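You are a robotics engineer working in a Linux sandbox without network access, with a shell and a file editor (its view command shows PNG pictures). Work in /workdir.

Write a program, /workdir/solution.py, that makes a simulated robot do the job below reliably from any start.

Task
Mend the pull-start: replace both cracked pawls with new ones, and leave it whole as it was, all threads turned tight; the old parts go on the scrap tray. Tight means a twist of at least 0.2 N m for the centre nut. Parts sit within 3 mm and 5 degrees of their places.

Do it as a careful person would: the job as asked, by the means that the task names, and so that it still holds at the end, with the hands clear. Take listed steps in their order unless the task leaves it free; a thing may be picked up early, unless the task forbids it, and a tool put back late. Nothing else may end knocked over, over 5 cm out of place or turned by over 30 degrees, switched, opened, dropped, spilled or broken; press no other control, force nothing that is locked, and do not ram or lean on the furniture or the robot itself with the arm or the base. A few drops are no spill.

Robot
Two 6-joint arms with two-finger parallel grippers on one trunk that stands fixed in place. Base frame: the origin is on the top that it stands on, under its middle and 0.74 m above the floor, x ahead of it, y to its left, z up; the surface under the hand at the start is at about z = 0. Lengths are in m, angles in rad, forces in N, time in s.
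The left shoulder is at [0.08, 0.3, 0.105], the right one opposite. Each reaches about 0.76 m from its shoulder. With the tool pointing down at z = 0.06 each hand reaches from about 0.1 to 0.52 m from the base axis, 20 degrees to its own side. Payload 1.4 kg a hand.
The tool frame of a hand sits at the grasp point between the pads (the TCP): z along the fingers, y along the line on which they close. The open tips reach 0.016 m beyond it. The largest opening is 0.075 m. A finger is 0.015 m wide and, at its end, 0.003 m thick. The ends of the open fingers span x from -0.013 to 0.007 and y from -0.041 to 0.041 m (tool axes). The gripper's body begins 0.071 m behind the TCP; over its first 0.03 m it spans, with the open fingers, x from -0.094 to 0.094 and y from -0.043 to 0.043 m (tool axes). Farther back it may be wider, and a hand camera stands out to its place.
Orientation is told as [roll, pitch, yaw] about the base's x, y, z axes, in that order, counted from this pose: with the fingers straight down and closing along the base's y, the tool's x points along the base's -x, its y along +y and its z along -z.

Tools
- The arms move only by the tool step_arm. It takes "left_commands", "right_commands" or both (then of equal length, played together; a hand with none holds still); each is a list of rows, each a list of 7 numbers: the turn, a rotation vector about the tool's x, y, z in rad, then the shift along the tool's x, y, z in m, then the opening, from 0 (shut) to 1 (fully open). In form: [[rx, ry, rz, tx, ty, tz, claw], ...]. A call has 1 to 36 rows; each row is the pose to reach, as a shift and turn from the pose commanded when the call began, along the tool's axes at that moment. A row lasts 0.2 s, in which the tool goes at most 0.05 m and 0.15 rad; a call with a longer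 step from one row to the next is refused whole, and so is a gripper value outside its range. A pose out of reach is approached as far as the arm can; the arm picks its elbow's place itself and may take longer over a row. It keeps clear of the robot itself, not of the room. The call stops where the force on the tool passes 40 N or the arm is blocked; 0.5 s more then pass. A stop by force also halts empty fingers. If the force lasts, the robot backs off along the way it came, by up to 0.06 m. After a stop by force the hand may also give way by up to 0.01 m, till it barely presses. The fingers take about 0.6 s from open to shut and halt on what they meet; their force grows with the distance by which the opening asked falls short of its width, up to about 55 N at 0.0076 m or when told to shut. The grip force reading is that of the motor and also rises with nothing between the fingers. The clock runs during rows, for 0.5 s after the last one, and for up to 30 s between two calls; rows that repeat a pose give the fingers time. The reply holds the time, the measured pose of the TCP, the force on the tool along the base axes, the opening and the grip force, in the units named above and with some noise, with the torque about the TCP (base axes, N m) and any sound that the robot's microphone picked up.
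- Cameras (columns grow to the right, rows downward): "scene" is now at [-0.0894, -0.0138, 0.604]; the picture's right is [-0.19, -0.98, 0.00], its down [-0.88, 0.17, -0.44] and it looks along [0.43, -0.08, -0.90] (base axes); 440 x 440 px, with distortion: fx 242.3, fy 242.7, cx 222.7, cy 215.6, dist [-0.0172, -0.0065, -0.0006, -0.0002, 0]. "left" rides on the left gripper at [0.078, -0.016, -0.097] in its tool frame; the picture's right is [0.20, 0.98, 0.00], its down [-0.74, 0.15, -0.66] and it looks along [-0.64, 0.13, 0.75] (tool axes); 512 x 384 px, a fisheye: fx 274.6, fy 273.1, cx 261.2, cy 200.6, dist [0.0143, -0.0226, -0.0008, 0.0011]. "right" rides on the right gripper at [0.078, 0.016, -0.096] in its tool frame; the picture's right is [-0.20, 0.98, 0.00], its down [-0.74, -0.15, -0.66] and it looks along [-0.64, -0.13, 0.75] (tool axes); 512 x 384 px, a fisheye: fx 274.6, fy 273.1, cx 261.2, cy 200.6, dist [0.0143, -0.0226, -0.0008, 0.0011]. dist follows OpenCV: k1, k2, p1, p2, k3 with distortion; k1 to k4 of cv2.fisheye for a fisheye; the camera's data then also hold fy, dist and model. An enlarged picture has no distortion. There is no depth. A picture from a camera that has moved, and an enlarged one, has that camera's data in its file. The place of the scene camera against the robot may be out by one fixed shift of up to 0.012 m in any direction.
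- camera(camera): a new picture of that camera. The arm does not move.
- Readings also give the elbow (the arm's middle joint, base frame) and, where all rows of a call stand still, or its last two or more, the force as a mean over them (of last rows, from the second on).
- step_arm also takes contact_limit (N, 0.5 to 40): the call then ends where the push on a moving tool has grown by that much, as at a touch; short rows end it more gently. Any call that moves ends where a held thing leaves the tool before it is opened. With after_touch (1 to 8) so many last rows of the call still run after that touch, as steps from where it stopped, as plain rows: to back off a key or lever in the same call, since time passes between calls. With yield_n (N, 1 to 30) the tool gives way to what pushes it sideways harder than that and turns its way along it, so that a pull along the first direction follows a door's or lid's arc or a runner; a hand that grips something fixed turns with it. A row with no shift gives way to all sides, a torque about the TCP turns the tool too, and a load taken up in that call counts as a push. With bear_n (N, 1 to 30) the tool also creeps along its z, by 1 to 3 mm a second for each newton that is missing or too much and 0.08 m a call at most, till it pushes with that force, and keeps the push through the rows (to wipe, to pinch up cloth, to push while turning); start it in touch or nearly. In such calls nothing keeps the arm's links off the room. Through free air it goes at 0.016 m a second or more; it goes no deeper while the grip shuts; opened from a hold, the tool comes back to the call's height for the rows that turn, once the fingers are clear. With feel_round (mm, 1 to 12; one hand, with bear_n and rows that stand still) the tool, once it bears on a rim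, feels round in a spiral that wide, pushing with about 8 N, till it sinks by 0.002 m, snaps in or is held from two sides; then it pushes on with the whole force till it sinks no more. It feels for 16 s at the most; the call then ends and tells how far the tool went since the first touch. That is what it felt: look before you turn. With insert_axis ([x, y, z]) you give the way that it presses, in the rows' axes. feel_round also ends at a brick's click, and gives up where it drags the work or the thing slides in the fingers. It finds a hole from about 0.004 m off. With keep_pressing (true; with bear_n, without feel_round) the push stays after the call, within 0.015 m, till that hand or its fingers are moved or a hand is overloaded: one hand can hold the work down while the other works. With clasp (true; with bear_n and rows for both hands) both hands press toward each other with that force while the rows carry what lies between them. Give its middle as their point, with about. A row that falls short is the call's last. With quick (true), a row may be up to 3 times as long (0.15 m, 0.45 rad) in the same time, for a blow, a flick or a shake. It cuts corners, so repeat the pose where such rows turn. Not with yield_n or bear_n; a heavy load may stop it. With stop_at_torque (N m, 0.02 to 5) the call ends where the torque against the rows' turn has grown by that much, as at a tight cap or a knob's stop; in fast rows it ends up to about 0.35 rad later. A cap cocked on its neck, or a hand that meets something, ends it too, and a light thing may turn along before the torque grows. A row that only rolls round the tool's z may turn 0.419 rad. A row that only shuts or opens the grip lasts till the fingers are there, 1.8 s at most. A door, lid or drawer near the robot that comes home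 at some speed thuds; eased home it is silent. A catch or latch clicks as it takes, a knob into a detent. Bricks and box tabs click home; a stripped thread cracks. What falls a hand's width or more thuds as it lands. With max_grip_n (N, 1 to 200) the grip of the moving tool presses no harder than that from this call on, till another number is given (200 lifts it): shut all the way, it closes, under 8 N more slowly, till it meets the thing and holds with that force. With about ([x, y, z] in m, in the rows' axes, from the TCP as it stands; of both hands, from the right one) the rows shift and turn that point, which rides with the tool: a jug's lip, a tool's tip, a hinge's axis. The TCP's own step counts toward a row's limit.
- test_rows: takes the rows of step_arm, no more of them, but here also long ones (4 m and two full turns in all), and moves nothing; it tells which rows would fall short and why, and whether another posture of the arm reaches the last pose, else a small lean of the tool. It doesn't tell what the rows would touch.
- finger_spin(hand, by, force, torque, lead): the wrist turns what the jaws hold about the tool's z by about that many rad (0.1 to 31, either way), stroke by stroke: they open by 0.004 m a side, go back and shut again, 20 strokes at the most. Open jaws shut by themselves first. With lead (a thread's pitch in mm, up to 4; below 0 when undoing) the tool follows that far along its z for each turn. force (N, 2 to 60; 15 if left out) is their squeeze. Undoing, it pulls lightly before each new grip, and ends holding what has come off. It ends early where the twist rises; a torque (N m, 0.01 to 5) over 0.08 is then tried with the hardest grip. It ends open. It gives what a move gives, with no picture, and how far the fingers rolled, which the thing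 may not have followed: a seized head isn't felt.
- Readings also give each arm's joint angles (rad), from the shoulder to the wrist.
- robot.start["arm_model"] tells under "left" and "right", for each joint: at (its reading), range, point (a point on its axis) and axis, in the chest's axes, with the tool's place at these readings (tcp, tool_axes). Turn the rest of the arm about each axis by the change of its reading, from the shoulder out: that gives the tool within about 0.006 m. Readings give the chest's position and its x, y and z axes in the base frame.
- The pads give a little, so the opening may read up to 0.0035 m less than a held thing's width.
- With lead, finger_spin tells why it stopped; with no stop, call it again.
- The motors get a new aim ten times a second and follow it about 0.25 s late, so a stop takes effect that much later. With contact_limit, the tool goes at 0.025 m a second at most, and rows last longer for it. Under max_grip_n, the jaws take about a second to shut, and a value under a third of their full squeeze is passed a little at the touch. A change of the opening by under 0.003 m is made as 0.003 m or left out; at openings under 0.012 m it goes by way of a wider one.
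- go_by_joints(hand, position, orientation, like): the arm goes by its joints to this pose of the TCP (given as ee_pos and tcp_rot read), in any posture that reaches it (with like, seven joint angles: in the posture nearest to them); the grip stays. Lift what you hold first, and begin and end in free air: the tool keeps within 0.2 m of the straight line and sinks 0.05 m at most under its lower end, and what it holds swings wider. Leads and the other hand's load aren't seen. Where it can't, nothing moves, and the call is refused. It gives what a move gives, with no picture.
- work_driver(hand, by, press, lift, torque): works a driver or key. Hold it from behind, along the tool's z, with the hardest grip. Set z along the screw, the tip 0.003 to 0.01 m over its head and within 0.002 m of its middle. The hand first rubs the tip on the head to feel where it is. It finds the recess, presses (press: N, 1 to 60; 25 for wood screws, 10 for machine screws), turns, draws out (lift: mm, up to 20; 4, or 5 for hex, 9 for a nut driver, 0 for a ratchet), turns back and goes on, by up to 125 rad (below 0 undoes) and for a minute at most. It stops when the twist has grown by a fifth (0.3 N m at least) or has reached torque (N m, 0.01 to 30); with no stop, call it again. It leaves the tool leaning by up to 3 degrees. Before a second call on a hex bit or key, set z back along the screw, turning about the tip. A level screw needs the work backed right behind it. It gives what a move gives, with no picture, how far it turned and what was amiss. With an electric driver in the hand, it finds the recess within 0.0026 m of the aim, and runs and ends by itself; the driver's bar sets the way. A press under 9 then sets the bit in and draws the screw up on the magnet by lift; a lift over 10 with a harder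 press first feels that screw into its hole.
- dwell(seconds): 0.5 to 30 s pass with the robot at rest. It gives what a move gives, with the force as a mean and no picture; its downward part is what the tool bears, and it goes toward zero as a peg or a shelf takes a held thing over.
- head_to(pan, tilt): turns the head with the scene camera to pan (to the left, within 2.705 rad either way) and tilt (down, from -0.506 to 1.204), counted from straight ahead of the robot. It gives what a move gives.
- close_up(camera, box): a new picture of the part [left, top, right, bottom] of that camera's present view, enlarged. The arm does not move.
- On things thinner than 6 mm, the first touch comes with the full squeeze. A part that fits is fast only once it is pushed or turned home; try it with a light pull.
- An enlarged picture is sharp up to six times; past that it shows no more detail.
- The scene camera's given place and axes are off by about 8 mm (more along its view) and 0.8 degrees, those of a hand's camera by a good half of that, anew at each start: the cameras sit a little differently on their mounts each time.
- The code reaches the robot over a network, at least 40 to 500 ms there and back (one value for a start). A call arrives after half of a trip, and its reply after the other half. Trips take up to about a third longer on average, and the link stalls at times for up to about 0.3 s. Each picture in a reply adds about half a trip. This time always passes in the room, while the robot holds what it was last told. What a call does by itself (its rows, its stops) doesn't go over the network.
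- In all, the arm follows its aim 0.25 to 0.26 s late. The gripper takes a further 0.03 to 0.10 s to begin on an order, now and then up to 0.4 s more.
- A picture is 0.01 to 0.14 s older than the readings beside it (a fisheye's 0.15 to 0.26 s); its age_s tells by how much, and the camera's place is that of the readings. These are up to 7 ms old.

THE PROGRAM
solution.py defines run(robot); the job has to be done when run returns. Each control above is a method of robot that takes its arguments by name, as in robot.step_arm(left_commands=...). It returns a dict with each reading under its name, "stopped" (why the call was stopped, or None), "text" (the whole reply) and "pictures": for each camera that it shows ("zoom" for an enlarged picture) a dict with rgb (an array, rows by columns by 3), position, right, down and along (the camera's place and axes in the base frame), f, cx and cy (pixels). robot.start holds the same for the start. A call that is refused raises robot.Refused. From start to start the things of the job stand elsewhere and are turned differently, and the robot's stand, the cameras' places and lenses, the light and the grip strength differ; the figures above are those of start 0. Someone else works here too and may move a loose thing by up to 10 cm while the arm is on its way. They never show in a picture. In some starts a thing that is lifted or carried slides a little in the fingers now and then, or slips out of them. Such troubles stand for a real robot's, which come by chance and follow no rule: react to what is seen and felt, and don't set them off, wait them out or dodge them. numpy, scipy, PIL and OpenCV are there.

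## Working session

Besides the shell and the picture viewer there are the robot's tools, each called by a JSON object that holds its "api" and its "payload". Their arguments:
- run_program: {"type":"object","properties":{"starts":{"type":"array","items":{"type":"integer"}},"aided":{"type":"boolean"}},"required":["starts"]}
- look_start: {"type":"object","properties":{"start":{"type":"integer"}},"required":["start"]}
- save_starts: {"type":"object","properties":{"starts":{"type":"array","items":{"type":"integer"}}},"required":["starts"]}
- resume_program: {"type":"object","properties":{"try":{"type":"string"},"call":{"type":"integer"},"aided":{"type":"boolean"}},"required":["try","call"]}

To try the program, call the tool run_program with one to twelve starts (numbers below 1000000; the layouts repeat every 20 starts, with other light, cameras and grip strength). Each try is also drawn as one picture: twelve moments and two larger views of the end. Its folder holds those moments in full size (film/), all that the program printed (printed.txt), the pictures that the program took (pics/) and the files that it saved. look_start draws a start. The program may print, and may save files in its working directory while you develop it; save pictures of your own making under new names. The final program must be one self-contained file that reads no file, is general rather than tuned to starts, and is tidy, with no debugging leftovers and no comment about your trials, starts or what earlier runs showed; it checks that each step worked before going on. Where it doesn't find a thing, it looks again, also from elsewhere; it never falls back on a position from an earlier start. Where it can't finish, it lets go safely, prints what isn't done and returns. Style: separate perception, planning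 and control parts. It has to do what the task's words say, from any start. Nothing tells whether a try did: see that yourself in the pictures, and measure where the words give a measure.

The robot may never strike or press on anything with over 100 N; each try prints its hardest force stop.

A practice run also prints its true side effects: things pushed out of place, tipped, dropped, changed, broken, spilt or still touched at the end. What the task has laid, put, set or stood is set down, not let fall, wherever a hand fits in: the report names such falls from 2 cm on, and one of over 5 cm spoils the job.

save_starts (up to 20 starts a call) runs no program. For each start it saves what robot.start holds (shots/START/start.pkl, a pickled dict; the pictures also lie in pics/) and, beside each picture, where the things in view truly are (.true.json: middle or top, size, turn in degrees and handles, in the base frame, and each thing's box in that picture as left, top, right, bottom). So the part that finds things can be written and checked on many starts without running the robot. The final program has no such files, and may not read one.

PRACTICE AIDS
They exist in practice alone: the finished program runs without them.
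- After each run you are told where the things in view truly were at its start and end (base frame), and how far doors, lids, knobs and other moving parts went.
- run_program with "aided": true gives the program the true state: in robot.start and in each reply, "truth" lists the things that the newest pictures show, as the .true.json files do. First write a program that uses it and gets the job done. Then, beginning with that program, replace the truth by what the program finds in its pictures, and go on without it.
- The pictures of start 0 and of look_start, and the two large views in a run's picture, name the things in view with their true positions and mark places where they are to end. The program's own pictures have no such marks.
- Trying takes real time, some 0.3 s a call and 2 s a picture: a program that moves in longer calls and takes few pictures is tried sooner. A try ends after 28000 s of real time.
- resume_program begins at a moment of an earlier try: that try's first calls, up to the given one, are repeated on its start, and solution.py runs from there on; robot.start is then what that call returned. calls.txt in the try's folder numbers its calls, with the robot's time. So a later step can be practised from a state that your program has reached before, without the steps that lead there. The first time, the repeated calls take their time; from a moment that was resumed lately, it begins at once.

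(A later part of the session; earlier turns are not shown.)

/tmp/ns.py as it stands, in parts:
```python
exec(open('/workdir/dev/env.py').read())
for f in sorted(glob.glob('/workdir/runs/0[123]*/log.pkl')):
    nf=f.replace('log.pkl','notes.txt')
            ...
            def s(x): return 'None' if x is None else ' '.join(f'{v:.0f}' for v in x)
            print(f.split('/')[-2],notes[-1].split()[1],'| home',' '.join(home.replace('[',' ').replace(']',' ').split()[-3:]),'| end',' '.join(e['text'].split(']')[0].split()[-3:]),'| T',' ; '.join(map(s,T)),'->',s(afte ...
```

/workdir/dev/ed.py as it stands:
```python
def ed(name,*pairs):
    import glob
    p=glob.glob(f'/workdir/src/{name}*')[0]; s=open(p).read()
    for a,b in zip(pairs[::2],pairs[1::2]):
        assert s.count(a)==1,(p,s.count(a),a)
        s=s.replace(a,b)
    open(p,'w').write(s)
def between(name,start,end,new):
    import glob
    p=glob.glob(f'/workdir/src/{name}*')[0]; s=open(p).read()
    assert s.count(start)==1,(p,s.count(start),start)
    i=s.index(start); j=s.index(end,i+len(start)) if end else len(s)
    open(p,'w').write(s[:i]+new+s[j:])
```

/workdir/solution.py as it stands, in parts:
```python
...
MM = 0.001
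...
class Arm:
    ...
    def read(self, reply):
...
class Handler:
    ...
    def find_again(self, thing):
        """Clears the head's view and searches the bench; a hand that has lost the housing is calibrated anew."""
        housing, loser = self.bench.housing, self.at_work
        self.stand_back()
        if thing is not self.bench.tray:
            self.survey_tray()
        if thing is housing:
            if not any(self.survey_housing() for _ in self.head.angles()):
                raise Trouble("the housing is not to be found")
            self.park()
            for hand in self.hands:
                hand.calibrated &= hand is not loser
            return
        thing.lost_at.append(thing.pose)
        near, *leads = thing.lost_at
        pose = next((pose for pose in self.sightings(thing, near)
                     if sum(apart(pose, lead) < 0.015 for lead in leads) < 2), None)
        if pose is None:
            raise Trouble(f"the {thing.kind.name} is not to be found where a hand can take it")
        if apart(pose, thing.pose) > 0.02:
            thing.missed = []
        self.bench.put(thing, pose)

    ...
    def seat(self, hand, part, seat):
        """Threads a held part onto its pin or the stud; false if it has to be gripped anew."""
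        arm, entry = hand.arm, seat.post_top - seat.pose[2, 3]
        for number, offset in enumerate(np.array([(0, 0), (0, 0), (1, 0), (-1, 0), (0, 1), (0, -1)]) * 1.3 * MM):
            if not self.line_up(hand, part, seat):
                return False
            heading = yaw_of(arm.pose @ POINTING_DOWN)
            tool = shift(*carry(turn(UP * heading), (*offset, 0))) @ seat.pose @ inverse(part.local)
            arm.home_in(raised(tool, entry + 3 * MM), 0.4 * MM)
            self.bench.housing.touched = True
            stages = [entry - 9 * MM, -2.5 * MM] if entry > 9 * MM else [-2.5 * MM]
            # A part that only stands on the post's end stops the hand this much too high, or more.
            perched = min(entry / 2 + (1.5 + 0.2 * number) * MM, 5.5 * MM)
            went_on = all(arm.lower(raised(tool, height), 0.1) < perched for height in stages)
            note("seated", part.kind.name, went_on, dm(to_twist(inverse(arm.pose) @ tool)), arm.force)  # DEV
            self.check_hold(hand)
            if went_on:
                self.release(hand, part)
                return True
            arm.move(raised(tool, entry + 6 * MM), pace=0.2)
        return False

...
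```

```bash
cd /workdir; sed -i "s#runs/0\[123\]\*#runs/042*#" /tmp/ns.py && sed -i "s/print(f.split('\/')\[-2\],/print(f.split('\/')[-2][-6:],e['text'].split()[2],/" /tmp/ns.py && python3 /tmp/ns.py; grep -h -E "^fingers|LOST|HINDERED|Traceback" runs/042*/notes.txt; for s in 604204 918347 918353; do grep -E "^BIAS|^seated|again" runs/042_start$s/notes.txt | awk '{printf "%s ", ($1=="seated"?$3:($1=="BIAS"?"BIAS":"|"))}'; echo; done
```

```text
604204 True 1.4 | home -2.55 0.22 -1.61 | end -0.75 -0.39 -0.99 | T -2 2 91 2 ; -1 0 86 0 -> -1 0 86 0
604204 False 3.3 | home -0.37 -0.08 -0.07 | end 0.22 0.04 0.74 | T 2 -2 93 1 ; 3 -2 89 1 -> 2 -1 97 2
604204 True 1.7 | home 1.22 0.04 0.29 | end 0.77 -0.1 -0.97 | T 1 -1 93 1 ; 0 0 86 0 -> 0 0 86 0
604204 True 1.8 | home -0.19 0.41 -0.76 | end -0.47 0.78 -0.66 | T 0 0 92 2 ; 0 0 86 0 -> 0 0 86 0
604204 False 4.3 | home -0.9 0.71 -0.03 | end -0.17 0.69 1.8 | T 2 4 92 1 ; 2 3 89 1 -> 5 2 97 1
604204 True 2.3 | home -0.89 0.12 -0.5 | end -0.29 0.08 -0.13 | T 0 1 92 2 ; 0 1 86 0 -> 0 1 86 0
604204 True 1.8 | home -0.67 0.07 -0.09 | end -0.96 -0.13 -0.55 | T 0 0 92 1 ; 0 0 86 0 -> 0 0 86 0
604204 True 1.7 | home -0.38 0.23 -0.4 | end 0.34 0.73 -0.84 | T -1 2 92 2 ; 1 0 86 0 -> 1 0 86 0
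918347 True 0.8 | home -0.07 0.81 0.33 | end 0.03 0.57 -1.71 | T -1 0 94 2 ; 0 0 86 0 -> 0 0 86 0
918347 False 2.8 | home 0.09 -0.01 0.34 | end 1.07 -0.17 0.11 | T 2 -2 94 1 ; 3 -3 89 1 -> 1 -1 98 2
918347 True 0.7 | home -0.1 0.35 0. | end 0.34 0.71 -1.86 | T 0 0 93 2 ; 0 0 86 0 -> 0 0 86 0
918347 True 1.1 | home 0.21 0.37 0.36 | end 0.47 -0.4 -1.54 | T -1 0 94 2 ; 0 0 86 0 -> 0 0 86 0
918347 False 3.7 | home 2.56 0.06 0.77 | end 2.07 0.03 0.82 | T 3 1 94 1 ; 3 1 89 1 -> 2 2 97 1
918347 True 1.5 | home -1.69 1.62 -0.3 | end -0.16 0.09 -1.03 | T -3 1 92 1 ; -1 -1 86 0 -> -1 -1 86 0
918347 True 2.2 | home 0.05 0.49 0.17 | end 0.04 -0.96 -0.3 | T 0 0 93 1 ; 0 1 87 1 -> 0 0 86 0
918347 True 1.9 | home 0.48 0.29 -0.27 | end 1.31 0.44 -0.87 | T -1 2 92 1 ; 0 0 86 0 -> 0 0 86 0
918353 True 2.4 | home -0.28 -0.98 -0.59 | end -0.1 -0.71 -0.07 | T -1 0 91 0 ; 0 0 86 0 -> 0 0 86 0
918353 False 3.5 | home 0.36 0.03 -0.01 | end 0.37 0.11 0.96 | T 3 -2 93 1 ; 2 -2 89 1 -> 2 -1 97 1
918353 True 1.6 | home 0.23 0.15 -0.1 | end 0.63 0.14 -0.97 | T -1 -1 93 1 ; 0 0 86 0 -> 0 0 86 0
918353 True 1.8 | home -0.42 0.09 -1.1 | end -0.31 0.02 -0.65 | T 0 0 91 1 ; 0 -1 86 0 -> 0 -1 86 0
918353 False 4.4 | home -0.14 0.32 -0.02 | end 0.95 -0.04 1.73 | T 2 1 92 0 ; 3 1 89 0 -> 3 2 96 1
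918353 True 2.2 | home 0.26 0.3 0.05 | end -1.08 0.02 -0.08 | T 1 -1 92 0 ; 0 0 86 0 -> 0 0 86 0
918353 True 1.5 | home 0.11 0.57 -0.27 | end 0.41 0.49 -1.09 | T 0 0 92 1 ; 0 0 86 0 -> 0 0 86 0
918353 True 2.0 | home 0.67 -0.23 -0.08 | end 1.28 0.42 -0.67 | T -1 1 92 1 ; 0 0 86 0 -> 0 0 86 0
fingers left [-0.07  0.11  0.47 -0.15  2.02  0.03] 1.0
fingers left [-0.16  0.08  0.02 -0.06  0.1   0.21] 0.92
fingers right [ 0.14  0.02 -0.29  5.02  3.   -8.36] 0.9
fingers right [ 0.12 -0.11  0.05 -0.12  0.13 -0.13] 0.82
fingers left [ 0.   -0.01  0.37 -6.56  1.71  3.26] 1.0
fingers left [-0.08 -0.29  0.01 -0.03  0.14 -0.  ] 0.93
fingers right [  0.11   0.    -0.33   2.52   0.92 -11.97] 0.95
fingers right [-0.12 -0.15  0.14 -0.12  0.1   0.19] 0.87
fingers left [ 0.14  0.1   0.06  1.54  3.46 -5.  ] 1.0
fingers left [ 0.1  -0.03 -0.18 -0.03  0.06 -0.03] 0.9
fingers right [  0.19   0.08  -0.12   9.69   2.01 -15.23] 0.93
fingers right [ 0.14 -0.14  0.18 -0.13  0.14  0.08] 0.85
| True | BIAS False True | True | BIAS False True | True | BIAS True 
| True | BIAS False True | True | BIAS False True | True | BIAS True 
| True | BIAS False True | True | BIAS False True | True | BIAS True 
```

```bash
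cd /workdir && python3 - <<'E'
exec(open('/workdir/dev/ed.py').read())
ed('70','''            # A part that only stands on the post's end stops the hand this much too high, or more.
            perched = min(entry / 2 + (1.5 + 0.2 * number) * MM, 5.5 * MM)
''','''            # A hand that stops this far short may have stood the part on the post's end, whence it would fall.
            perched = min(entry / 2 + (1.2 + 0.2 * number) * MM, 5.5 * MM)
''','''        thing.lost_at.append(thing.pose)
''','''        print(f"Looking for the {thing.kind.name}.")
        thing.lost_at.append(thing.pose)
''')
E
timeout 300 python3 dev/mock.py 13 2 2>&1 | tail -4; python3 dev/build.py --final && cp solution.py /tmp/final_043.py && rm -rf /tmp/src_043 && cp -r src /tmp/src_043; awk 'length>120' solution.py | wc -l; grep -n -E "DEV|note\(|record\(|truth|open\(|pickle" solution.py | head; diff /tmp/final_038.py solution.py
```

```text
Both pawls are replaced and the nut is tight.
13 sim 679 calls 246 cpu 18 wL0.25 rL0.29 cR0.15 cL0.13 nL0.18 nL0.22 rL0.29 wL0.25 nL0.22
Both pawls are replaced and the nut is tight.
2 sim 682 calls 246 cpu 18 wL0.27 rL0.29 cL0.21 cL0.16 nL0.26 nL0.21 rL0.29 wL0.27 nL0.23
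2377 lines
0
1401,1402c1401,1404
<         fits = [RIM.fit(view, flat(*middle, 0, third + k * 120 * DEG), spread(1.5, 12), (8, 5, 3, 2))
<                 for k in range(3)]
---
>         sight = unit(np.r_[middle, Rim.height] - view.pose[:3, 3])
>         fits = [max((RIM.fit(view, shift(*depth * sight) @ guess, spread(1.5, 12), (8, 5, 3, 2), guess)
>                      for depth in (0, -0.03, 0.03)), key=lambda fit: fit.support)
>                 for guess in (flat(*middle, 0, third + k * 120 * DEG) for k in range(3))]
1422c1424,1427
<         fit = fingers.fit(view, fingers.slide(view, np.eye(4), reach), spread(0.3, 5), (6, 4, 3, 2), np.eye(4))
---
>         depths = np.array([0, -7, 7, -14, 14, -21, 21]) * MM   # the camera's place is least sure along its view
>         starts = [fingers.slide(view, shift(*depth * view.pose[:3, 2]), reach) for depth in depths]
>         fit = max((fingers.fit(view, start, spread(0.3, 5), (6, 4, 3, 2), np.eye(4)) for start in starts),
>                   key=lambda fit: fit.support)
1829c1834
<             found = hand.find_fingers(hand.take(), 22)
---
>             found = hand.find_fingers(hand.take(), 28)
1870a1876
>         print(f"Looking for the {thing.kind.name}.")
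2041,2042c2047,2048
<         arm = hand.arm
<         for offset in np.array([(0, 0), (1, 0), (-1, 0), (0, 1), (0, -1)]) * 1.3 * MM:
---
>         arm, entry = hand.arm, seat.post_top - seat.pose[2, 3]
>         for number, offset in enumerate(np.array([(0, 0), (0, 0), (1, 0), (-1, 0), (0, 1), (0, -1)]) * 1.3 * MM):
2047d2052
<             entry = seat.post_top - seat.pose[2, 3]
2051c2056,2058
<             went_on = all(arm.lower(raised(tool, height), 0.1) < 5.5 * MM for height in stages)
---
>             # A hand that stops this far short may have stood the part on the post's end, whence it would fall.
>             perched = min(entry / 2 + (1.2 + 0.2 * number) * MM, 5.5 * MM)
>             went_on = all(arm.lower(raised(tool, height), 0.1) < perched for height in stages)
```

{"api": "run_program", "payload": {"starts": [351500,351501,351502,351503,351504,351507,351508,351510,351513,351515,351517,351519]}}

```text
start 351500: the program ran to its end; ended at 851 s after 418 calls; force stops 0; side effects: none; picture: runs/043_start351500/film.png
truly, at the start (base frame, m): white pawl middle [0.255, -0.03, 0.017], turned 138.0 degrees; white pawl middle [0.175, -0.058, 0.017], turned -99.0 degrees; pawl retainer middle [0.265, 0.1, 0.059], turned -90.0 degrees; friction washer middle [0.265, 0.1, 0.068], turned -90.0 degrees; centre nut middle [0.265, 0.1, 0.079], turned -90.0 degrees; cracked pawl middle [0.236, 0.086, 0.047], turned -105.0 degrees; cracked pawl middle [0.294, 0.114, 0.047], turned 75.0 degrees; scrap tray middle [0.405, -0.101, 0.024], turned -102.0 degrees; blue t-shirt middle [0.326, -0.417, 0.05], its own corners (two of the hem, then the upper outer ends) [[0.369, -0.318, 0.006], [0.35, -0.35, 0.005], [0.286, -0.32, 0.034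], [0.301, -0.32, 0.008]], the middle of its top edge [0.305, -0.475, 0.082], 12% lying open; washing basket middle [0.32, -0.42, 0.045], turned 0.0 degrees; pull-start job board middle [0.3, 0.1, 0.005], turned -90.0 degrees; pull-start middle [0.291, 0.1, 0.046], turned -90.0 degrees; pull-start leaflet middle [0.576, 0.096, 0.133], turned -89.0 degrees
truly, at the end (base frame, m): white pawl middle [0.299, 0.111, 0.047], turned 66.0 degrees; white pawl middle [0.239, 0.091, 0.047], turned -113.0 degrees; pawl retainer middle [0.269, 0.1, 0.059], turned -98.0 degrees; friction washer middle [0.269, 0.1, 0.068], turned -98.0 degrees; centre nut middle [0.269, 0.101, 0.079], turned -61.0 degrees; cracked pawl middle [0.41, -0.077, 0.021], turned -146.0 degrees; cracked pawl middle [0.4, -0.124, 0.021], turned 78.0 degrees; scrap tray middle [0.405, -0.101, 0.024], turned -102.0 degrees; blue t-shirt middle [0.326, -0.417, 0.05], its own corners (two of the hem, then the upper outer ends) [[0.369, -0.318, 0.006], [0.35, -0.35, 0.005], [0.286, -0.32, 0.034], [0.301, -0.32, 0.008]], the middle of its top edge [0.305, -0.475, 0.082], 12% lying open; washing basket middle [0.32, -0.42, 0.045], turned 0.0 degrees; pull-start middle [0.295, 0.097, 0.046], turned -98.0 degrees; pull-start job board middle [0.3, 0.1, 0.005], turned -90.0 degrees; pull-start leaflet middle [0.576, 0.096, 0.133], turned -89.0 degrees
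Both pawls are replaced and the nut is tight.

start 351501: the program ran to its end; ended at 711 s after 437 calls; force stops 0; side effects: none; picture: runs/043_start351501/film.png
truly, at the start (base frame, m): white pawl middle [0.191, -0.127, 0.017], turned 5.0 degrees; white pawl middle [0.272, -0.137, 0.017], turned -106.0 degrees; pawl retainer middle [0.265, 0.1, 0.059], turned -90.0 degrees; centre nut middle [0.265, 0.1, 0.079], turned -90.0 degrees; cracked pawl middle [0.236, 0.086, 0.047], turned -105.0 degrees; cracked pawl middle [0.294, 0.114, 0.047], turned 75.0 degrees; scrap tray middle [0.383, -0.112, 0.024], turned 178.0 degrees; blue t-shirt middle [0.326, -0.417, 0.05], its own corners (two of the hem, then the upper outer ends) [[0.369, -0.318, 0.006], [0.35, -0.35, 0.005], [0.286, -0.32, 0.034], [0.301, -0.32, 0.008]], the middle of its top edge [0.305, -0.475, 0.082], 12% lying open; washing basket middle [0.32, -0.42, 0.045], turned 0.0 degrees; pull-start job board middle [0.3, 0.1, 0.005], turned -90.0 degrees; pull-start middle [0.291, 0.1, 0.046], turned -90.0 degrees; pull-start leaflet middle [0.586, 0.114, 0.133], turned -91.0 degrees
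truly, at the end (base frame, m): white pawl middle [0.24, 0.09, 0.047], turned -113.0 degrees; white pawl middle [0.3, 0.109, 0.047], turned 67.0 degrees; pawl retainer middle [0.27, 0.1, 0.059], turned -98.0 degrees; friction washer middle [0.27, 0.1, 0.068], turned -98.0 degrees; centre nut middle [0.27, 0.099, 0.079], turned 163.0 degrees; cracked pawl middle [0.358, -0.111, 0.021], turned -136.0 degrees; cracked pawl middle [0.406, -0.114, 0.021], turned 132.0 degrees; scrap tray middle [0.383, -0.112, 0.024], turned 178.0 degrees; blue t-shirt middle [0.326, -0.417, 0.05], its own corners (two of the hem, then the upper outer ends) [[0.369, -0.318, 0.006], [0.35, -0.35, 0.005], [0.286, -0.32, 0.034], [0.301, -0.32, 0.008]], the middle of its top edge [0.305, -0.475, 0.082], 12% lying open; washing basket middle [0.32, -0.42, 0.045], turned 0.0 degrees; pull-start middle [0.295, 0.095, 0.046], turned -99.0 degrees; pull-start job board middle [0.3, 0.1, 0.005], turned -90.0 degrees; pull-start leaflet middle [0.586, 0.114, 0.133], turned -91.0 degrees
Both pawls are replaced and the nut is tight.

start 351502: the program ran to its end; ended at 628 s after 393 calls; force stops 0; side effects: none; picture: runs/043_start351502/film.png
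truly, at the start (base frame, m): white pawl middle [0.16, -0.026, 0.017], turned -49.0 degrees; white pawl middle [0.166, -0.073, 0.017], turned 176.0 degrees; pawl retainer middle [0.265, 0.15, 0.059], turned -90.0 degrees; friction washer middle [0.265, 0.15, 0.068], turned -90.0 degrees; centre nut middle [0.265, 0.15, 0.079], turned -90.0 degrees; cracked pawl middle [0.236, 0.136, 0.047], turned -105.0 degrees; cracked pawl middle [0.294, 0.164, 0.047], turned 75.0 degrees; scrap tray middle [0.382, -0.046, 0.024], turned 45.0 degrees; blue t-shirt middle [0.326, -0.367, 0.05], its own corners (two of the hem, then the upper outer ends) [[0.369, -0.268, 0.006], [0.35, -0.3, 0.005], [0.286, -0.27, 0.035], [0.301, -0.27, 0.008]], the middle of its top edge [0.304, -0.426, 0.082], 12% lying open; washing basket middle [0.32, -0.37, 0.045], turned 0.0 degrees; pull-start job board middle [0.3, 0.15, 0.005], turned -90.0 degrees; pull-start middle [0.291, 0.15, 0.046], turned -90.0 degrees; pull-start leaflet middle [0.584, 0.147, 0.133], turned -92.0 degrees
truly, at the end (base frame, m): white pawl middle [0.301, 0.158, 0.047], turned 64.0 degrees; white pawl middle [0.24, 0.141, 0.047], turned -115.0 degrees; pawl retainer middle [0.27, 0.15, 0.059], turned -100.0 degrees; friction washer middle [0.27, 0.15, 0.068], turned -97.0 degrees; centre nut middle [0.271, 0.15, 0.079], turned 141.0 degrees; cracked pawl middle [0.4, -0.029, 0.021], turned -135.0 degrees; cracked pawl middle [0.363, -0.062, 0.021], turned -45.0 degrees; scrap tray middle [0.382, -0.046, 0.024], turned 45.0 degrees; blue t-shirt middle [0.326, -0.367, 0.05], its own corners (two of the hem, then the upper outer ends) [[0.369, -0.268, 0.006], [0.35, -0.3, 0.005], [0.286, -0.27, 0.034], [0.301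, -0.27, 0.008]], the middle of its top edge [0.304, -0.425, 0.082], 12% lying open; washing basket middle [0.32, -0.37, 0.045], turned 0.0 degrees; pull-start middle [0.296, 0.145, 0.046], turned -100.0 degrees; pull-start job board middle [0.3, 0.15, 0.005], turned -90.0 degrees; pull-start leaflet middle [0.584, 0.147, 0.133], turned -92.0 degrees
Both pawls are replaced and the nut is tight.

start 351503: the program ran to its end; ended at 677 s after 426 calls; force stops 0; side effects: none; picture: runs/043_start351503/film.png
truly, at the start (base frame, m): white pawl middle [0.308, -0.179, 0.017], turned -21.0 degrees; white pawl middle [0.211, -0.153, 0.017], turned 78.0 degrees; pawl retainer middle [0.315, 0.05, 0.059], turned -90.0 degrees; friction washer middle [0.315, 0.05, 0.068], turned -90.0 degrees; centre nut middle [0.315, 0.05, 0.079], turned -90.0 degrees; cracked pawl middle [0.286, 0.036, 0.047], turned -105.0 degrees; cracked pawl middle [0.344, 0.064, 0.047], turned 75.0 degrees; scrap tray middle [0.411, -0.147, 0.024], turned 95.0 degrees; blue t-shirt middle [0.376, -0.467, 0.05], its own corners (two of the hem, then the upper outer ends) [[0.419, -0.368, 0.006], [0.4, -0.4, 0.005], [0.336, -0.37, 0.034], [0.351, -0.37, 0.008]], the middle of its top edge [0.355, -0.525, 0.082], 12% lying open; washing basket middle [0.37, -0.47, 0.045], turned 0.0 degrees; pull-start middle [0.341, 0.05, 0.046], turned -90.0 degrees; pull-start job board middle [0.35, 0.05, 0.005], turned -90.0 degrees; pull-start leaflet middle [0.638, 0.019, 0.133], turned -90.0 degrees
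truly, at the end (base frame, m): white pawl middle [0.348, 0.062, 0.047], turned 69.0 degrees; white pawl middle [0.288, 0.04, 0.047], turned -111.0 degrees; pawl retainer middle [0.317, 0.051, 0.059], turned -91.0 degrees; friction washer middle [0.317, 0.051, 0.068], turned -95.0 degrees; centre nut middle [0.318, 0.051, 0.079], turned -53.0 degrees; cracked pawl middle [0.414, -0.17, 0.021], turned -175.0 degrees; cracked pawl middle [0.41, -0.121, 0.021], turned 95.0 degrees; scrap tray middle [0.411, -0.147, 0.024], turned 95.0 degrees; blue t-shirt middle [0.376, -0.467, 0.05], its own corners (two of the hem, then the upper outer ends) [[0.419, -0.368, 0.006], [0.4, -0.4, 0.005], [0.336, -0.37, 0.034], [0.351, -0.37, 0.008]], the middle of its top edge [0.355, -0.525, 0.082], 12% lying open; washing basket middle [0.37, -0.47, 0.045], turned 0.0 degrees; pull-start middle [0.344, 0.048, 0.046], turned -96.0 degrees; pull-start job board middle [0.35, 0.05, 0.005], turned -90.0 degrees
Both pawls are replaced and the nut is tight.

start 351504: the program ran to its end; ended at 669 s after 429 calls; force stops 0; side effects: none; picture: runs/043_start351504/film.png
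truly, at the start (base frame, m): white pawl middle [0.184, -0.156, 0.012], turned -42.0 degrees; white pawl middle [0.25, -0.149, 0.017], turned 24.0 degrees; pawl retainer middle [0.315, 0.05, 0.059], turned -90.0 degrees; centre nut middle [0.315, 0.05, 0.079], turned -90.0 degrees; cracked pawl middle [0.286, 0.036, 0.047], turned -105.0 degrees; cracked pawl middle [0.344, 0.064, 0.047], turned 75.0 degrees; scrap tray middle [0.425, -0.155, 0.024], turned -90.0 degrees; blue t-shirt middle [0.376, -0.467, 0.05], its own corners (two of the hem, then the upper outer ends) [[0.419, -0.368, 0.006], [0.4, -0.4, 0.005], [0.336, -0.37, 0.034], [0.351, -0.37, 0.008]], the middle of its top edge [0.355, -0.525, 0.082], 12% lying open; washing basket middle [0.37, -0.47, 0.045], turned 0.0 degrees; pull-start middle [0.341, 0.05, 0.046], turned -90.0 degrees; pull-start job board middle [0.35, 0.05, 0.005], turned -90.0 degrees; pull-start leaflet middle [0.628, 0.088, 0.133], turned -92.0 degrees
truly, at the end (base frame, m): white pawl middle [0.288, 0.041, 0.047], turned -110.0 degrees; white pawl middle [0.347, 0.062, 0.047], turned 69.0 degrees; pawl retainer middle [0.317, 0.051, 0.059], turned -96.0 degrees; friction washer middle [0.317, 0.051, 0.068], turned -97.0 degrees; centre nut middle [0.317, 0.052, 0.079], turned -63.0 degrees; cracked pawl middle [0.427, -0.179, 0.021], turned -180.0 degrees; cracked pawl middle [0.427, -0.129, 0.021], turned 45.0 degrees; scrap tray middle [0.425, -0.155, 0.024], turned -90.0 degrees; blue t-shirt middle [0.376, -0.467, 0.05], its own corners (two of the hem, then the upper outer ends) [[0.419, -0.368, 0.006], [0.4, -0.4, 0.005], [0.336, -0.37, 0.034], [0.351, -0.37, 0.008]], the middle of its top edge [0.355, -0.525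, 0.082], 12% lying open; washing basket middle [0.37, -0.47, 0.045], turned 0.0 degrees; pull-start middle [0.343, 0.049, 0.046], turned -95.0 degrees; pull-start job board middle [0.35, 0.05, 0.005], turned -90.0 degrees; pull-start leaflet middle [0.628, 0.088, 0.133], turned -92.0 degrees
Both pawls are replaced and the nut is tight.

start 351507: the program ran to its end; ended at 686 s after 426 calls; force stops 0; side effects: none; picture: runs/043_start351507/film.png
truly, at the start (base frame, m): white pawl middle [0.132, -0.112, 0.012], turned 172.0 degrees; white pawl middle [0.179, -0.073, 0.017], turned 10.0 degrees; pawl retainer middle [0.265, 0.1, 0.059], turned -90.0 degrees; centre nut middle [0.265, 0.1, 0.079], turned -90.0 degrees; cracked pawl middle [0.236, 0.086, 0.047], turned -105.0 degrees; cracked pawl middle [0.294, 0.114, 0.047], turned 75.0 degrees; scrap tray middle [0.356, -0.103, 0.024], turned -66.0 degrees; blue t-shirt middle [0.326, -0.417, 0.05], its own corners (two of the hem, then the upper outer ends) [[0.369, -0.318, 0.006], [0.35, -0.35, 0.005], [0.286, -0.32, 0.034], [0.301, -0.32, 0.008]], the middle of its top edge [0.305, -0.475, 0.082], 12% lying open; washing basket middle [0.32, -0.42, 0.045], turned 0.0 degrees; pull-start job board middle [0.3, 0.1, 0.005], turned -90.0 degrees; pull-start middle [0.291, 0.1, 0.046], turned -90.0 degrees; pull-start leaflet middle [0.578, 0.094, 0.133], turned -93.0 degrees
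truly, at the end (base frame, m): white pawl middle [0.237, 0.093, 0.047], turned -115.0 degrees; white pawl middle [0.299, 0.111, 0.047], turned 66.0 degrees; pawl retainer middle [0.269, 0.101, 0.059], turned -99.0 degrees; friction washer middle [0.269, 0.102, 0.068], turned -98.0 degrees; centre nut middle [0.268, 0.102, 0.079], turned -58.0 degrees; cracked pawl middle [0.345, -0.08, 0.021], turned -66.0 degrees; cracked pawl middle [0.365, -0.127, 0.021], turned 115.0 degrees; scrap tray middle [0.356, -0.103, 0.024], turned -66.0 degrees; blue t-shirt middle [0.326, -0.417, 0.05], its own corners (two of the hem, then the upper outer ends) [[0.369, -0.318, 0.006], [0.35, -0.35, 0.005], [0.286, -0.32, 0.034], [0.301, -0.32, 0.008]], the middle of its top edge [0.305, -0.475, 0.082], 12% lying open; washing basket middle [0.32, -0.42, 0.045], turned 0.0 degrees; pull-start middle [0.294, 0.097, 0.046], turned -99.0 degrees; pull-start job board middle [0.3, 0.1, 0.005], turned -90.0 degrees; pull-start leaflet middle [0.578, 0.094, 0.133], turned -93.0 degrees
Both pawls are replaced and the nut is tight.

start 351508: the program ran to its end; ended at 712 s after 397 calls; force stops 0; side effects: none; picture: runs/043_start351508/film.png
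truly, at the start (base frame, m): white pawl middle [0.148, -0.127, 0.017], turned -46.0 degrees; white pawl middle [0.238, -0.058, 0.017], turned 12.0 degrees; pawl retainer middle [0.265, 0.1, 0.059], turned -90.0 degrees; centre nut middle [0.265, 0.1, 0.079], turned -90.0 degrees; cracked pawl middle [0.236, 0.086, 0.047], turned -105.0 degrees; cracked pawl middle [0.294, 0.114, 0.047], turned 75.0 degrees; scrap tray middle [0.363, -0.094, 0.024], turned 142.0 degrees; blue t-shirt middle [0.326, -0.417, 0.05], its own corners (two of the hem, then the upper outer ends) [[0.369, -0.318, 0.006], [0.35, -0.35, 0.005], [0.286, -0.32, 0.034], [0.301, -0.32, 0.008]], the middle of its top edge [0.305, -0.475, 0.082], 12% lying open; washing basket middle [0.32, -0.42, 0.045], turned 0.0 degrees; pull-start job board middle [0.3, 0.1, 0.005], turned -90.0 degrees; pull-start middle [0.291, 0.1, 0.046], turned -90.0 degrees; pull-start leaflet middle [0.577, 0.066, 0.133], turned -90.0 degrees
truly, at the end (base frame, m): white pawl middle [0.24, 0.091, 0.047], turned -116.0 degrees; white pawl middle [0.301, 0.108, 0.047], turned 64.0 degrees; pawl retainer middle [0.27, 0.099, 0.059], turned -100.0 degrees; friction washer middle [0.271, 0.099, 0.068], turned -101.0 degrees; centre nut middle [0.271, 0.1, 0.079], turned 170.0 degrees; cracked pawl middle [0.344, -0.079, 0.021], turned -38.0 degrees; cracked pawl middle [0.382, -0.108, 0.021], turned 143.0 degrees; scrap tray middle [0.363, -0.094, 0.024], turned 142.0 degrees; blue t-shirt middle [0.326, -0.417, 0.05], its own corners (two of the hem, then the upper outer ends) [[0.369, -0.318, 0.006], [0.35, -0.35, 0.005], [0.286, -0.32, 0.034], [0.301, -0.32, 0.008]], the middle of its top edge [0.305, -0.475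, 0.082], 12% lying open; washing basket middle [0.32, -0.42, 0.045], turned 0.0 degrees; pull-start middle [0.296, 0.095, 0.046], turned -101.0 degrees; pull-start job board middle [0.3, 0.1, 0.005], turned -90.0 degrees; pull-start leaflet middle [0.577, 0.066, 0.133], turned -90.0 degrees
Both pawls are replaced and the nut is tight.

start 351510: the program ran to its end; ended at 650 s after 393 calls; force stops 0; side effects: none; picture: runs/043_start351510/film.png
truly, at the start (base frame, m): white pawl middle [0.219, -0.137, 0.017], turned -40.0 degrees; white pawl middle [0.274, -0.063, 0.017], turned -105.0 degrees; pawl retainer middle [0.265, 0.1, 0.059], turned -90.0 degrees; centre nut middle [0.265, 0.1, 0.079], turned -90.0 degrees; cracked pawl middle [0.236, 0.086, 0.047], turned -105.0 degrees; cracked pawl middle [0.294, 0.114, 0.047], turned 75.0 degrees; scrap tray middle [0.366, -0.099, 0.024], turned 103.0 degrees; blue t-shirt middle [0.326, -0.417, 0.05], its own corners (two of the hem, then the upper outer ends) [[0.369, -0.318, 0.006], [0.35, -0.35, 0.005], [0.286, -0.32, 0.034], [0.301, -0.32, 0.008]], the middle of its top edge [0.305, -0.475, 0.082], 12% lying open; washing basket middle [0.32, -0.42, 0.045], turned 0.0 degrees; pull-start job board middle [0.3, 0.1, 0.005], turned -90.0 degrees; pull-start middle [0.291, 0.1, 0.046], turned -90.0 degrees; pull-start leaflet middle [0.577, 0.037, 0.133], turned -91.0 degrees
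truly, at the end (base frame, m): white pawl middle [0.304, 0.105, 0.047], turned 64.0 degrees; white pawl middle [0.243, 0.088, 0.047], turned -115.0 degrees; pawl retainer middle [0.274, 0.096, 0.059], turned -92.0 degrees; friction washer middle [0.274, 0.096, 0.068], turned -35.0 degrees; centre nut middle [0.274, 0.097, 0.079], turned -60.0 degrees; cracked pawl middle [0.372, -0.123, 0.021], turned -167.0 degrees; cracked pawl middle [0.36, -0.078, 0.021], turned -168.0 degrees; scrap tray middle [0.366, -0.099, 0.024], turned 103.0 degrees; blue t-shirt middle [0.326, -0.417, 0.05], its own corners (two of the hem, then the upper outer ends) [[0.369, -0.318, 0.006], [0.35, -0.35, 0.005], [0.286, -0.32, 0.034], [0.301, -0.32, 0.008]], the middle of its top edge [0.305, -0.475, 0.082], 12% lying open; washing basket middle [0.32, -0.42, 0.045], turned 0.0 degrees; pull-start middle [0.299, 0.092, 0.046], turned -101.0 degrees; pull-start job board middle [0.3, 0.1, 0.005], turned -90.0 degrees; pull-start leaflet middle [0.577, 0.037, 0.133], turned -91.0 degrees
The washer slipped out of the left hand.
Looking for the washer.
Both pawls are replaced and the nut is tight.

start 351513: the program ran to its end; ended at 652 s after 411 calls; force stops 0; side effects: none; picture: runs/043_start351513/film.png
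truly, at the start (base frame, m): white pawl middle [0.171, -0.062, 0.017], turned -46.0 degrees; white pawl middle [0.25, -0.099, 0.017], turned -43.0 degrees; pawl retainer middle [0.265, 0.1, 0.059], turned -90.0 degrees; centre nut middle [0.265, 0.1, 0.079], turned -90.0 degrees; cracked pawl middle [0.236, 0.086, 0.047], turned -105.0 degrees; cracked pawl middle [0.294, 0.114, 0.047], turned 75.0 degrees; scrap tray middle [0.375, -0.105, 0.024], turned -90.0 degrees; blue t-shirt middle [0.326, -0.417, 0.05], its own corners (two of the hem, then the upper outer ends) [[0.369, -0.318, 0.006], [0.35, -0.35, 0.005], [0.286, -0.32, 0.034], [0.301, -0.32, 0.008]], the middle of its top edge [0.305, -0.475, 0.082], 12% lying open; washing basket middle [0.32, -0.42, 0.045], turned 0.0 degrees; pull-start job board middle [0.3, 0.1, 0.005], turned -90.0 degrees; pull-start middle [0.291, 0.1, 0.046], turned -90.0 degrees; pull-start leaflet middle [0.582, 0.059, 0.133], turned -92.0 degrees
truly, at the end (base frame, m): white pawl middle [0.234, 0.093, 0.047], turned -109.0 degrees; white pawl middle [0.293, 0.116, 0.047], turned 71.0 degrees; pawl retainer middle [0.264, 0.104, 0.059], turned -88.0 degrees; friction washer middle [0.264, 0.104, 0.068], turned -94.0 degrees; centre nut middle [0.264, 0.105, 0.079], turned -176.0 degrees; cracked pawl middle [0.376, -0.076, 0.021], turned -135.0 degrees; cracked pawl middle [0.374, -0.13, 0.021], turned 135.0 degrees; scrap tray middle [0.375, -0.105, 0.024], turned -90.0 degrees; blue t-shirt middle [0.326, -0.417, 0.05], its own corners (two of the hem, then the upper outer ends) [[0.369, -0.318, 0.006], [0.35, -0.35, 0.005], [0.286, -0.32, 0.034], [0.301, -0.32, 0.008]], the middle of its top edge [0.305, -0.475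, 0.082], 12% lying open; washing basket middle [0.32, -0.42, 0.045], turned 0.0 degrees; pull-start middle [0.29, 0.103, 0.046], turned -94.0 degrees; pull-start job board middle [0.3, 0.1, 0.005], turned -90.0 degrees; pull-start leaflet middle [0.582, 0.059, 0.133], turned -92.0 degrees
Looking for the new pawl.
Both pawls are replaced and the nut is tight.

start 351515: the program ran to its end; ended at 584 s after 375 calls; force stops 0; side effects: none; picture: runs/043_start351515/film.png
truly, at the start (base frame, m): white pawl middle [0.207, -0.126, 0.017], turned -168.0 degrees; white pawl middle [0.121, -0.033, 0.006], turned -63.0 degrees; pawl retainer middle [0.265, 0.1, 0.059], turned -90.0 degrees; centre nut middle [0.265, 0.1, 0.079], turned -90.0 degrees; cracked pawl middle [0.236, 0.086, 0.047], turned -105.0 degrees; cracked pawl middle [0.294, 0.114, 0.047], turned 75.0 degrees; scrap tray middle [0.325, -0.104, 0.024], turned 152.0 degrees; blue t-shirt middle [0.326, -0.417, 0.05], its own corners (two of the hem, then the upper outer ends) [[0.369, -0.318, 0.006], [0.35, -0.35, 0.005], [0.286, -0.32, 0.034], [0.301, -0.32, 0.008]], the middle of its top edge [0.305, -0.475, 0.082], 12% lying open; washing basket middle [0.32, -0.42, 0.045], turned 0.0 degrees; pull-start job board middle [0.3, 0.1, 0.005], turned -90.0 degrees; pull-start middle [0.291, 0.1, 0.046], turned -90.0 degrees; pull-start leaflet middle [0.576, 0.114, 0.133], turned -89.0 degrees
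truly, at the end (base frame, m): white pawl middle [0.301, 0.11, 0.047], turned 66.0 degrees; white pawl middle [0.239, 0.091, 0.047], turned -114.0 degrees; pawl retainer middle [0.27, 0.101, 0.059], turned -99.0 degrees; friction washer middle [0.27, 0.1, 0.068], turned -99.0 degrees; centre nut middle [0.27, 0.101, 0.079], turned -53.0 degrees; cracked pawl middle [0.304, -0.094, 0.021], turned -73.0 degrees; cracked pawl middle [0.346, -0.116, 0.021], turned 108.0 degrees; scrap tray middle [0.325, -0.104, 0.024], turned 152.0 degrees; blue t-shirt middle [0.326, -0.417, 0.05], its own corners (two of the hem, then the upper outer ends) [[0.369, -0.318, 0.006], [0.35, -0.35, 0.005], [0.286, -0.32, 0.034], [0.301, -0.32, 0.008]], the middle of its top edge [0.305, -0.475, 0.082], 12% lying open; washing basket middle [0.32, -0.42, 0.045], turned 0.0 degrees; pull-start middle [0.296, 0.097, 0.046], turned -99.0 degrees; pull-start job board middle [0.3, 0.1, 0.005], turned -90.0 degrees; pull-start leaflet middle [0.576, 0.114, 0.133], turned -89.0 degrees
Both pawls are replaced and the nut is tight.

start 351517: the program ran to its end; ended at 709 s after 437 calls; force stops 0; side effects: none; picture: runs/043_start351517/film.png
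truly, at the start (base frame, m): white pawl middle [0.117, -0.009, 0.006], turned 71.0 degrees; white pawl middle [0.212, -0.189, 0.017], turned 65.0 degrees; pawl retainer middle [0.315, 0.05, 0.059], turned -90.0 degrees; centre nut middle [0.315, 0.05, 0.079], turned -90.0 degrees; cracked pawl middle [0.286, 0.036, 0.047], turned -105.0 degrees; cracked pawl middle [0.344, 0.064, 0.047], turned 75.0 degrees; scrap tray middle [0.439, -0.14, 0.024], turned -37.0 degrees; blue t-shirt middle [0.376, -0.467, 0.05], its own corners (two of the hem, then the upper outer ends) [[0.419, -0.368, 0.006], [0.4, -0.4, 0.005], [0.336, -0.37, 0.034], [0.351, -0.37, 0.008]], the middle of its top edge [0.355, -0.525, 0.082], 12% lying open; washing basket middle [0.37, -0.47, 0.045], turned 0.0 degrees; pull-start middle [0.341, 0.05, 0.046], turned -90.0 degrees; pull-start job board middle [0.35, 0.05, 0.005], turned -90.0 degrees; pull-start leaflet middle [0.634, 0.05, 0.133], turned -91.0 degrees
truly, at the end (base frame, m): white pawl middle [0.286, 0.04, 0.047], turned -110.0 degrees; white pawl middle [0.346, 0.062, 0.047], turned 69.0 degrees; pawl retainer middle [0.316, 0.051, 0.059], turned -94.0 degrees; friction washer middle [0.316, 0.051, 0.068], turned -95.0 degrees; centre nut middle [0.316, 0.051, 0.079], turned -53.0 degrees; cracked pawl middle [0.459, -0.154, 0.021], turned -172.0 degrees; cracked pawl middle [0.42, -0.126, 0.021], turned -83.0 degrees; scrap tray middle [0.439, -0.14, 0.024], turned -37.0 degrees; blue t-shirt middle [0.376, -0.467, 0.05], its own corners (two of the hem, then the upper outer ends) [[0.419, -0.368, 0.006], [0.4, -0.4, 0.005], [0.336, -0.37, 0.034], [0.351, -0.37, 0.008]], the middle of its top edge [0.355, -0.525,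 0.082], 12% lying open; washing basket middle [0.37, -0.47, 0.045], turned 0.0 degrees; pull-start middle [0.342, 0.049, 0.046], turned -95.0 degrees; pull-start job board middle [0.35, 0.05, 0.005], turned -90.0 degrees; pull-start leaflet middle [0.634, 0.05, 0.133], turned -91.0 degrees
Looking for the cracked pawl.
Both pawls are replaced and the nut is tight.

start 351519: the program ran to its end; ended at 767 s after 415 calls; force stops 0; side effects: none; picture: runs/043_start351519/film.png
truly, at the start (base frame, m): white pawl middle [0.165, -0.058, 0.017], turned -32.0 degrees; white pawl middle [0.218, -0.029, 0.017], turned -43.0 degrees; pawl retainer middle [0.265, 0.1, 0.059], turned -90.0 degrees; friction washer middle [0.265, 0.1, 0.068], turned -90.0 degrees; centre nut middle [0.265, 0.1, 0.079], turned -90.0 degrees; cracked pawl middle [0.236, 0.086, 0.047], turned -105.0 degrees; cracked pawl middle [0.294, 0.114, 0.047], turned 75.0 degrees; scrap tray middle [0.375, -0.105, 0.024], turned -90.0 degrees; blue t-shirt middle [0.326, -0.417, 0.05], its own corners (two of the hem, then the upper outer ends) [[0.369, -0.318, 0.006], [0.35, -0.35, 0.005], [0.286, -0.32, 0.034], [0.301, -0.32, 0.008]], the middle of its top edge [0.305, -0.475, 0.082], 12% lying open; washing basket middle [0.32, -0.42, 0.045], turned 0.0 degrees; pull-start job board middle [0.3, 0.1, 0.005], turned -90.0 degrees; pull-start leaflet middle [0.578, 0.125, 0.133], turned -91.0 degrees; pull-start middle [0.291, 0.1, 0.046], turned -90.0 degrees
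truly, at the end (base frame, m): white pawl middle [0.301, 0.108, 0.047], turned 62.0 degrees; white pawl middle [0.238, 0.094, 0.047], turned -119.0 degrees; pawl retainer middle [0.27, 0.1, 0.059], turned -97.0 degrees; friction washer middle [0.269, 0.101, 0.068], turned -103.0 degrees; centre nut middle [0.27, 0.101, 0.079], turned -59.0 degrees; cracked pawl middle [0.376, -0.08, 0.021], turned -45.0 degrees; cracked pawl middle [0.373, -0.131, 0.021], turned 135.0 degrees; scrap tray middle [0.375, -0.105, 0.024], turned -90.0 degrees; blue t-shirt middle [0.326, -0.417, 0.05], its own corners (two of the hem, then the upper outer ends) [[0.369, -0.318, 0.006], [0.35, -0.35, 0.005], [0.286, -0.32, 0.034], [0.301, -0.32, 0.008]], the middle of its top edge [0.305, -0.475, 0.082], 12% lying open; washing basket middle [0.32, -0.42, 0.045], turned 0.0 degrees; pull-start middle [0.295, 0.095, 0.046], turned -103.0 degrees; pull-start job board middle [0.3, 0.1, 0.005], turned -90.0 degrees; pull-start leaflet middle [0.578, 0.125, 0.133], turned -91.0 degrees
Both pawls are replaced and the nut is tight.
```

```bash
cd /workdir; cmp solution.py /tmp/final_043.py && echo same; ls; ls -d */ | head -30; ls -dt tries/* 2>/dev/null | head -15
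```

```text
same
dev
exp
pics
runs
shots
solution.py
src
start0
dev/
exp/
pics/
runs/
shots/
src/
start0/
```

```bash
cd /workdir; ls runs | tail -5; ls runs/043* | head -40
```

```text
043_start351510
043_start351513
043_start351515
043_start351517
043_start351519
runs/043_start351500:
calls.txt
film
film.png
pics
printed.txt
solution.py

runs/043_start351501:
calls.txt
film
film.png
pics
printed.txt
solution.py

runs/043_start351502:
calls.txt
film
film.png
pics
printed.txt
solution.py

runs/043_start351503:
calls.txt
film
film.png
pics
printed.txt
solution.py

runs/043_start351504:
calls.txt
film
film.png
pics
printed.txt
solution.py
```

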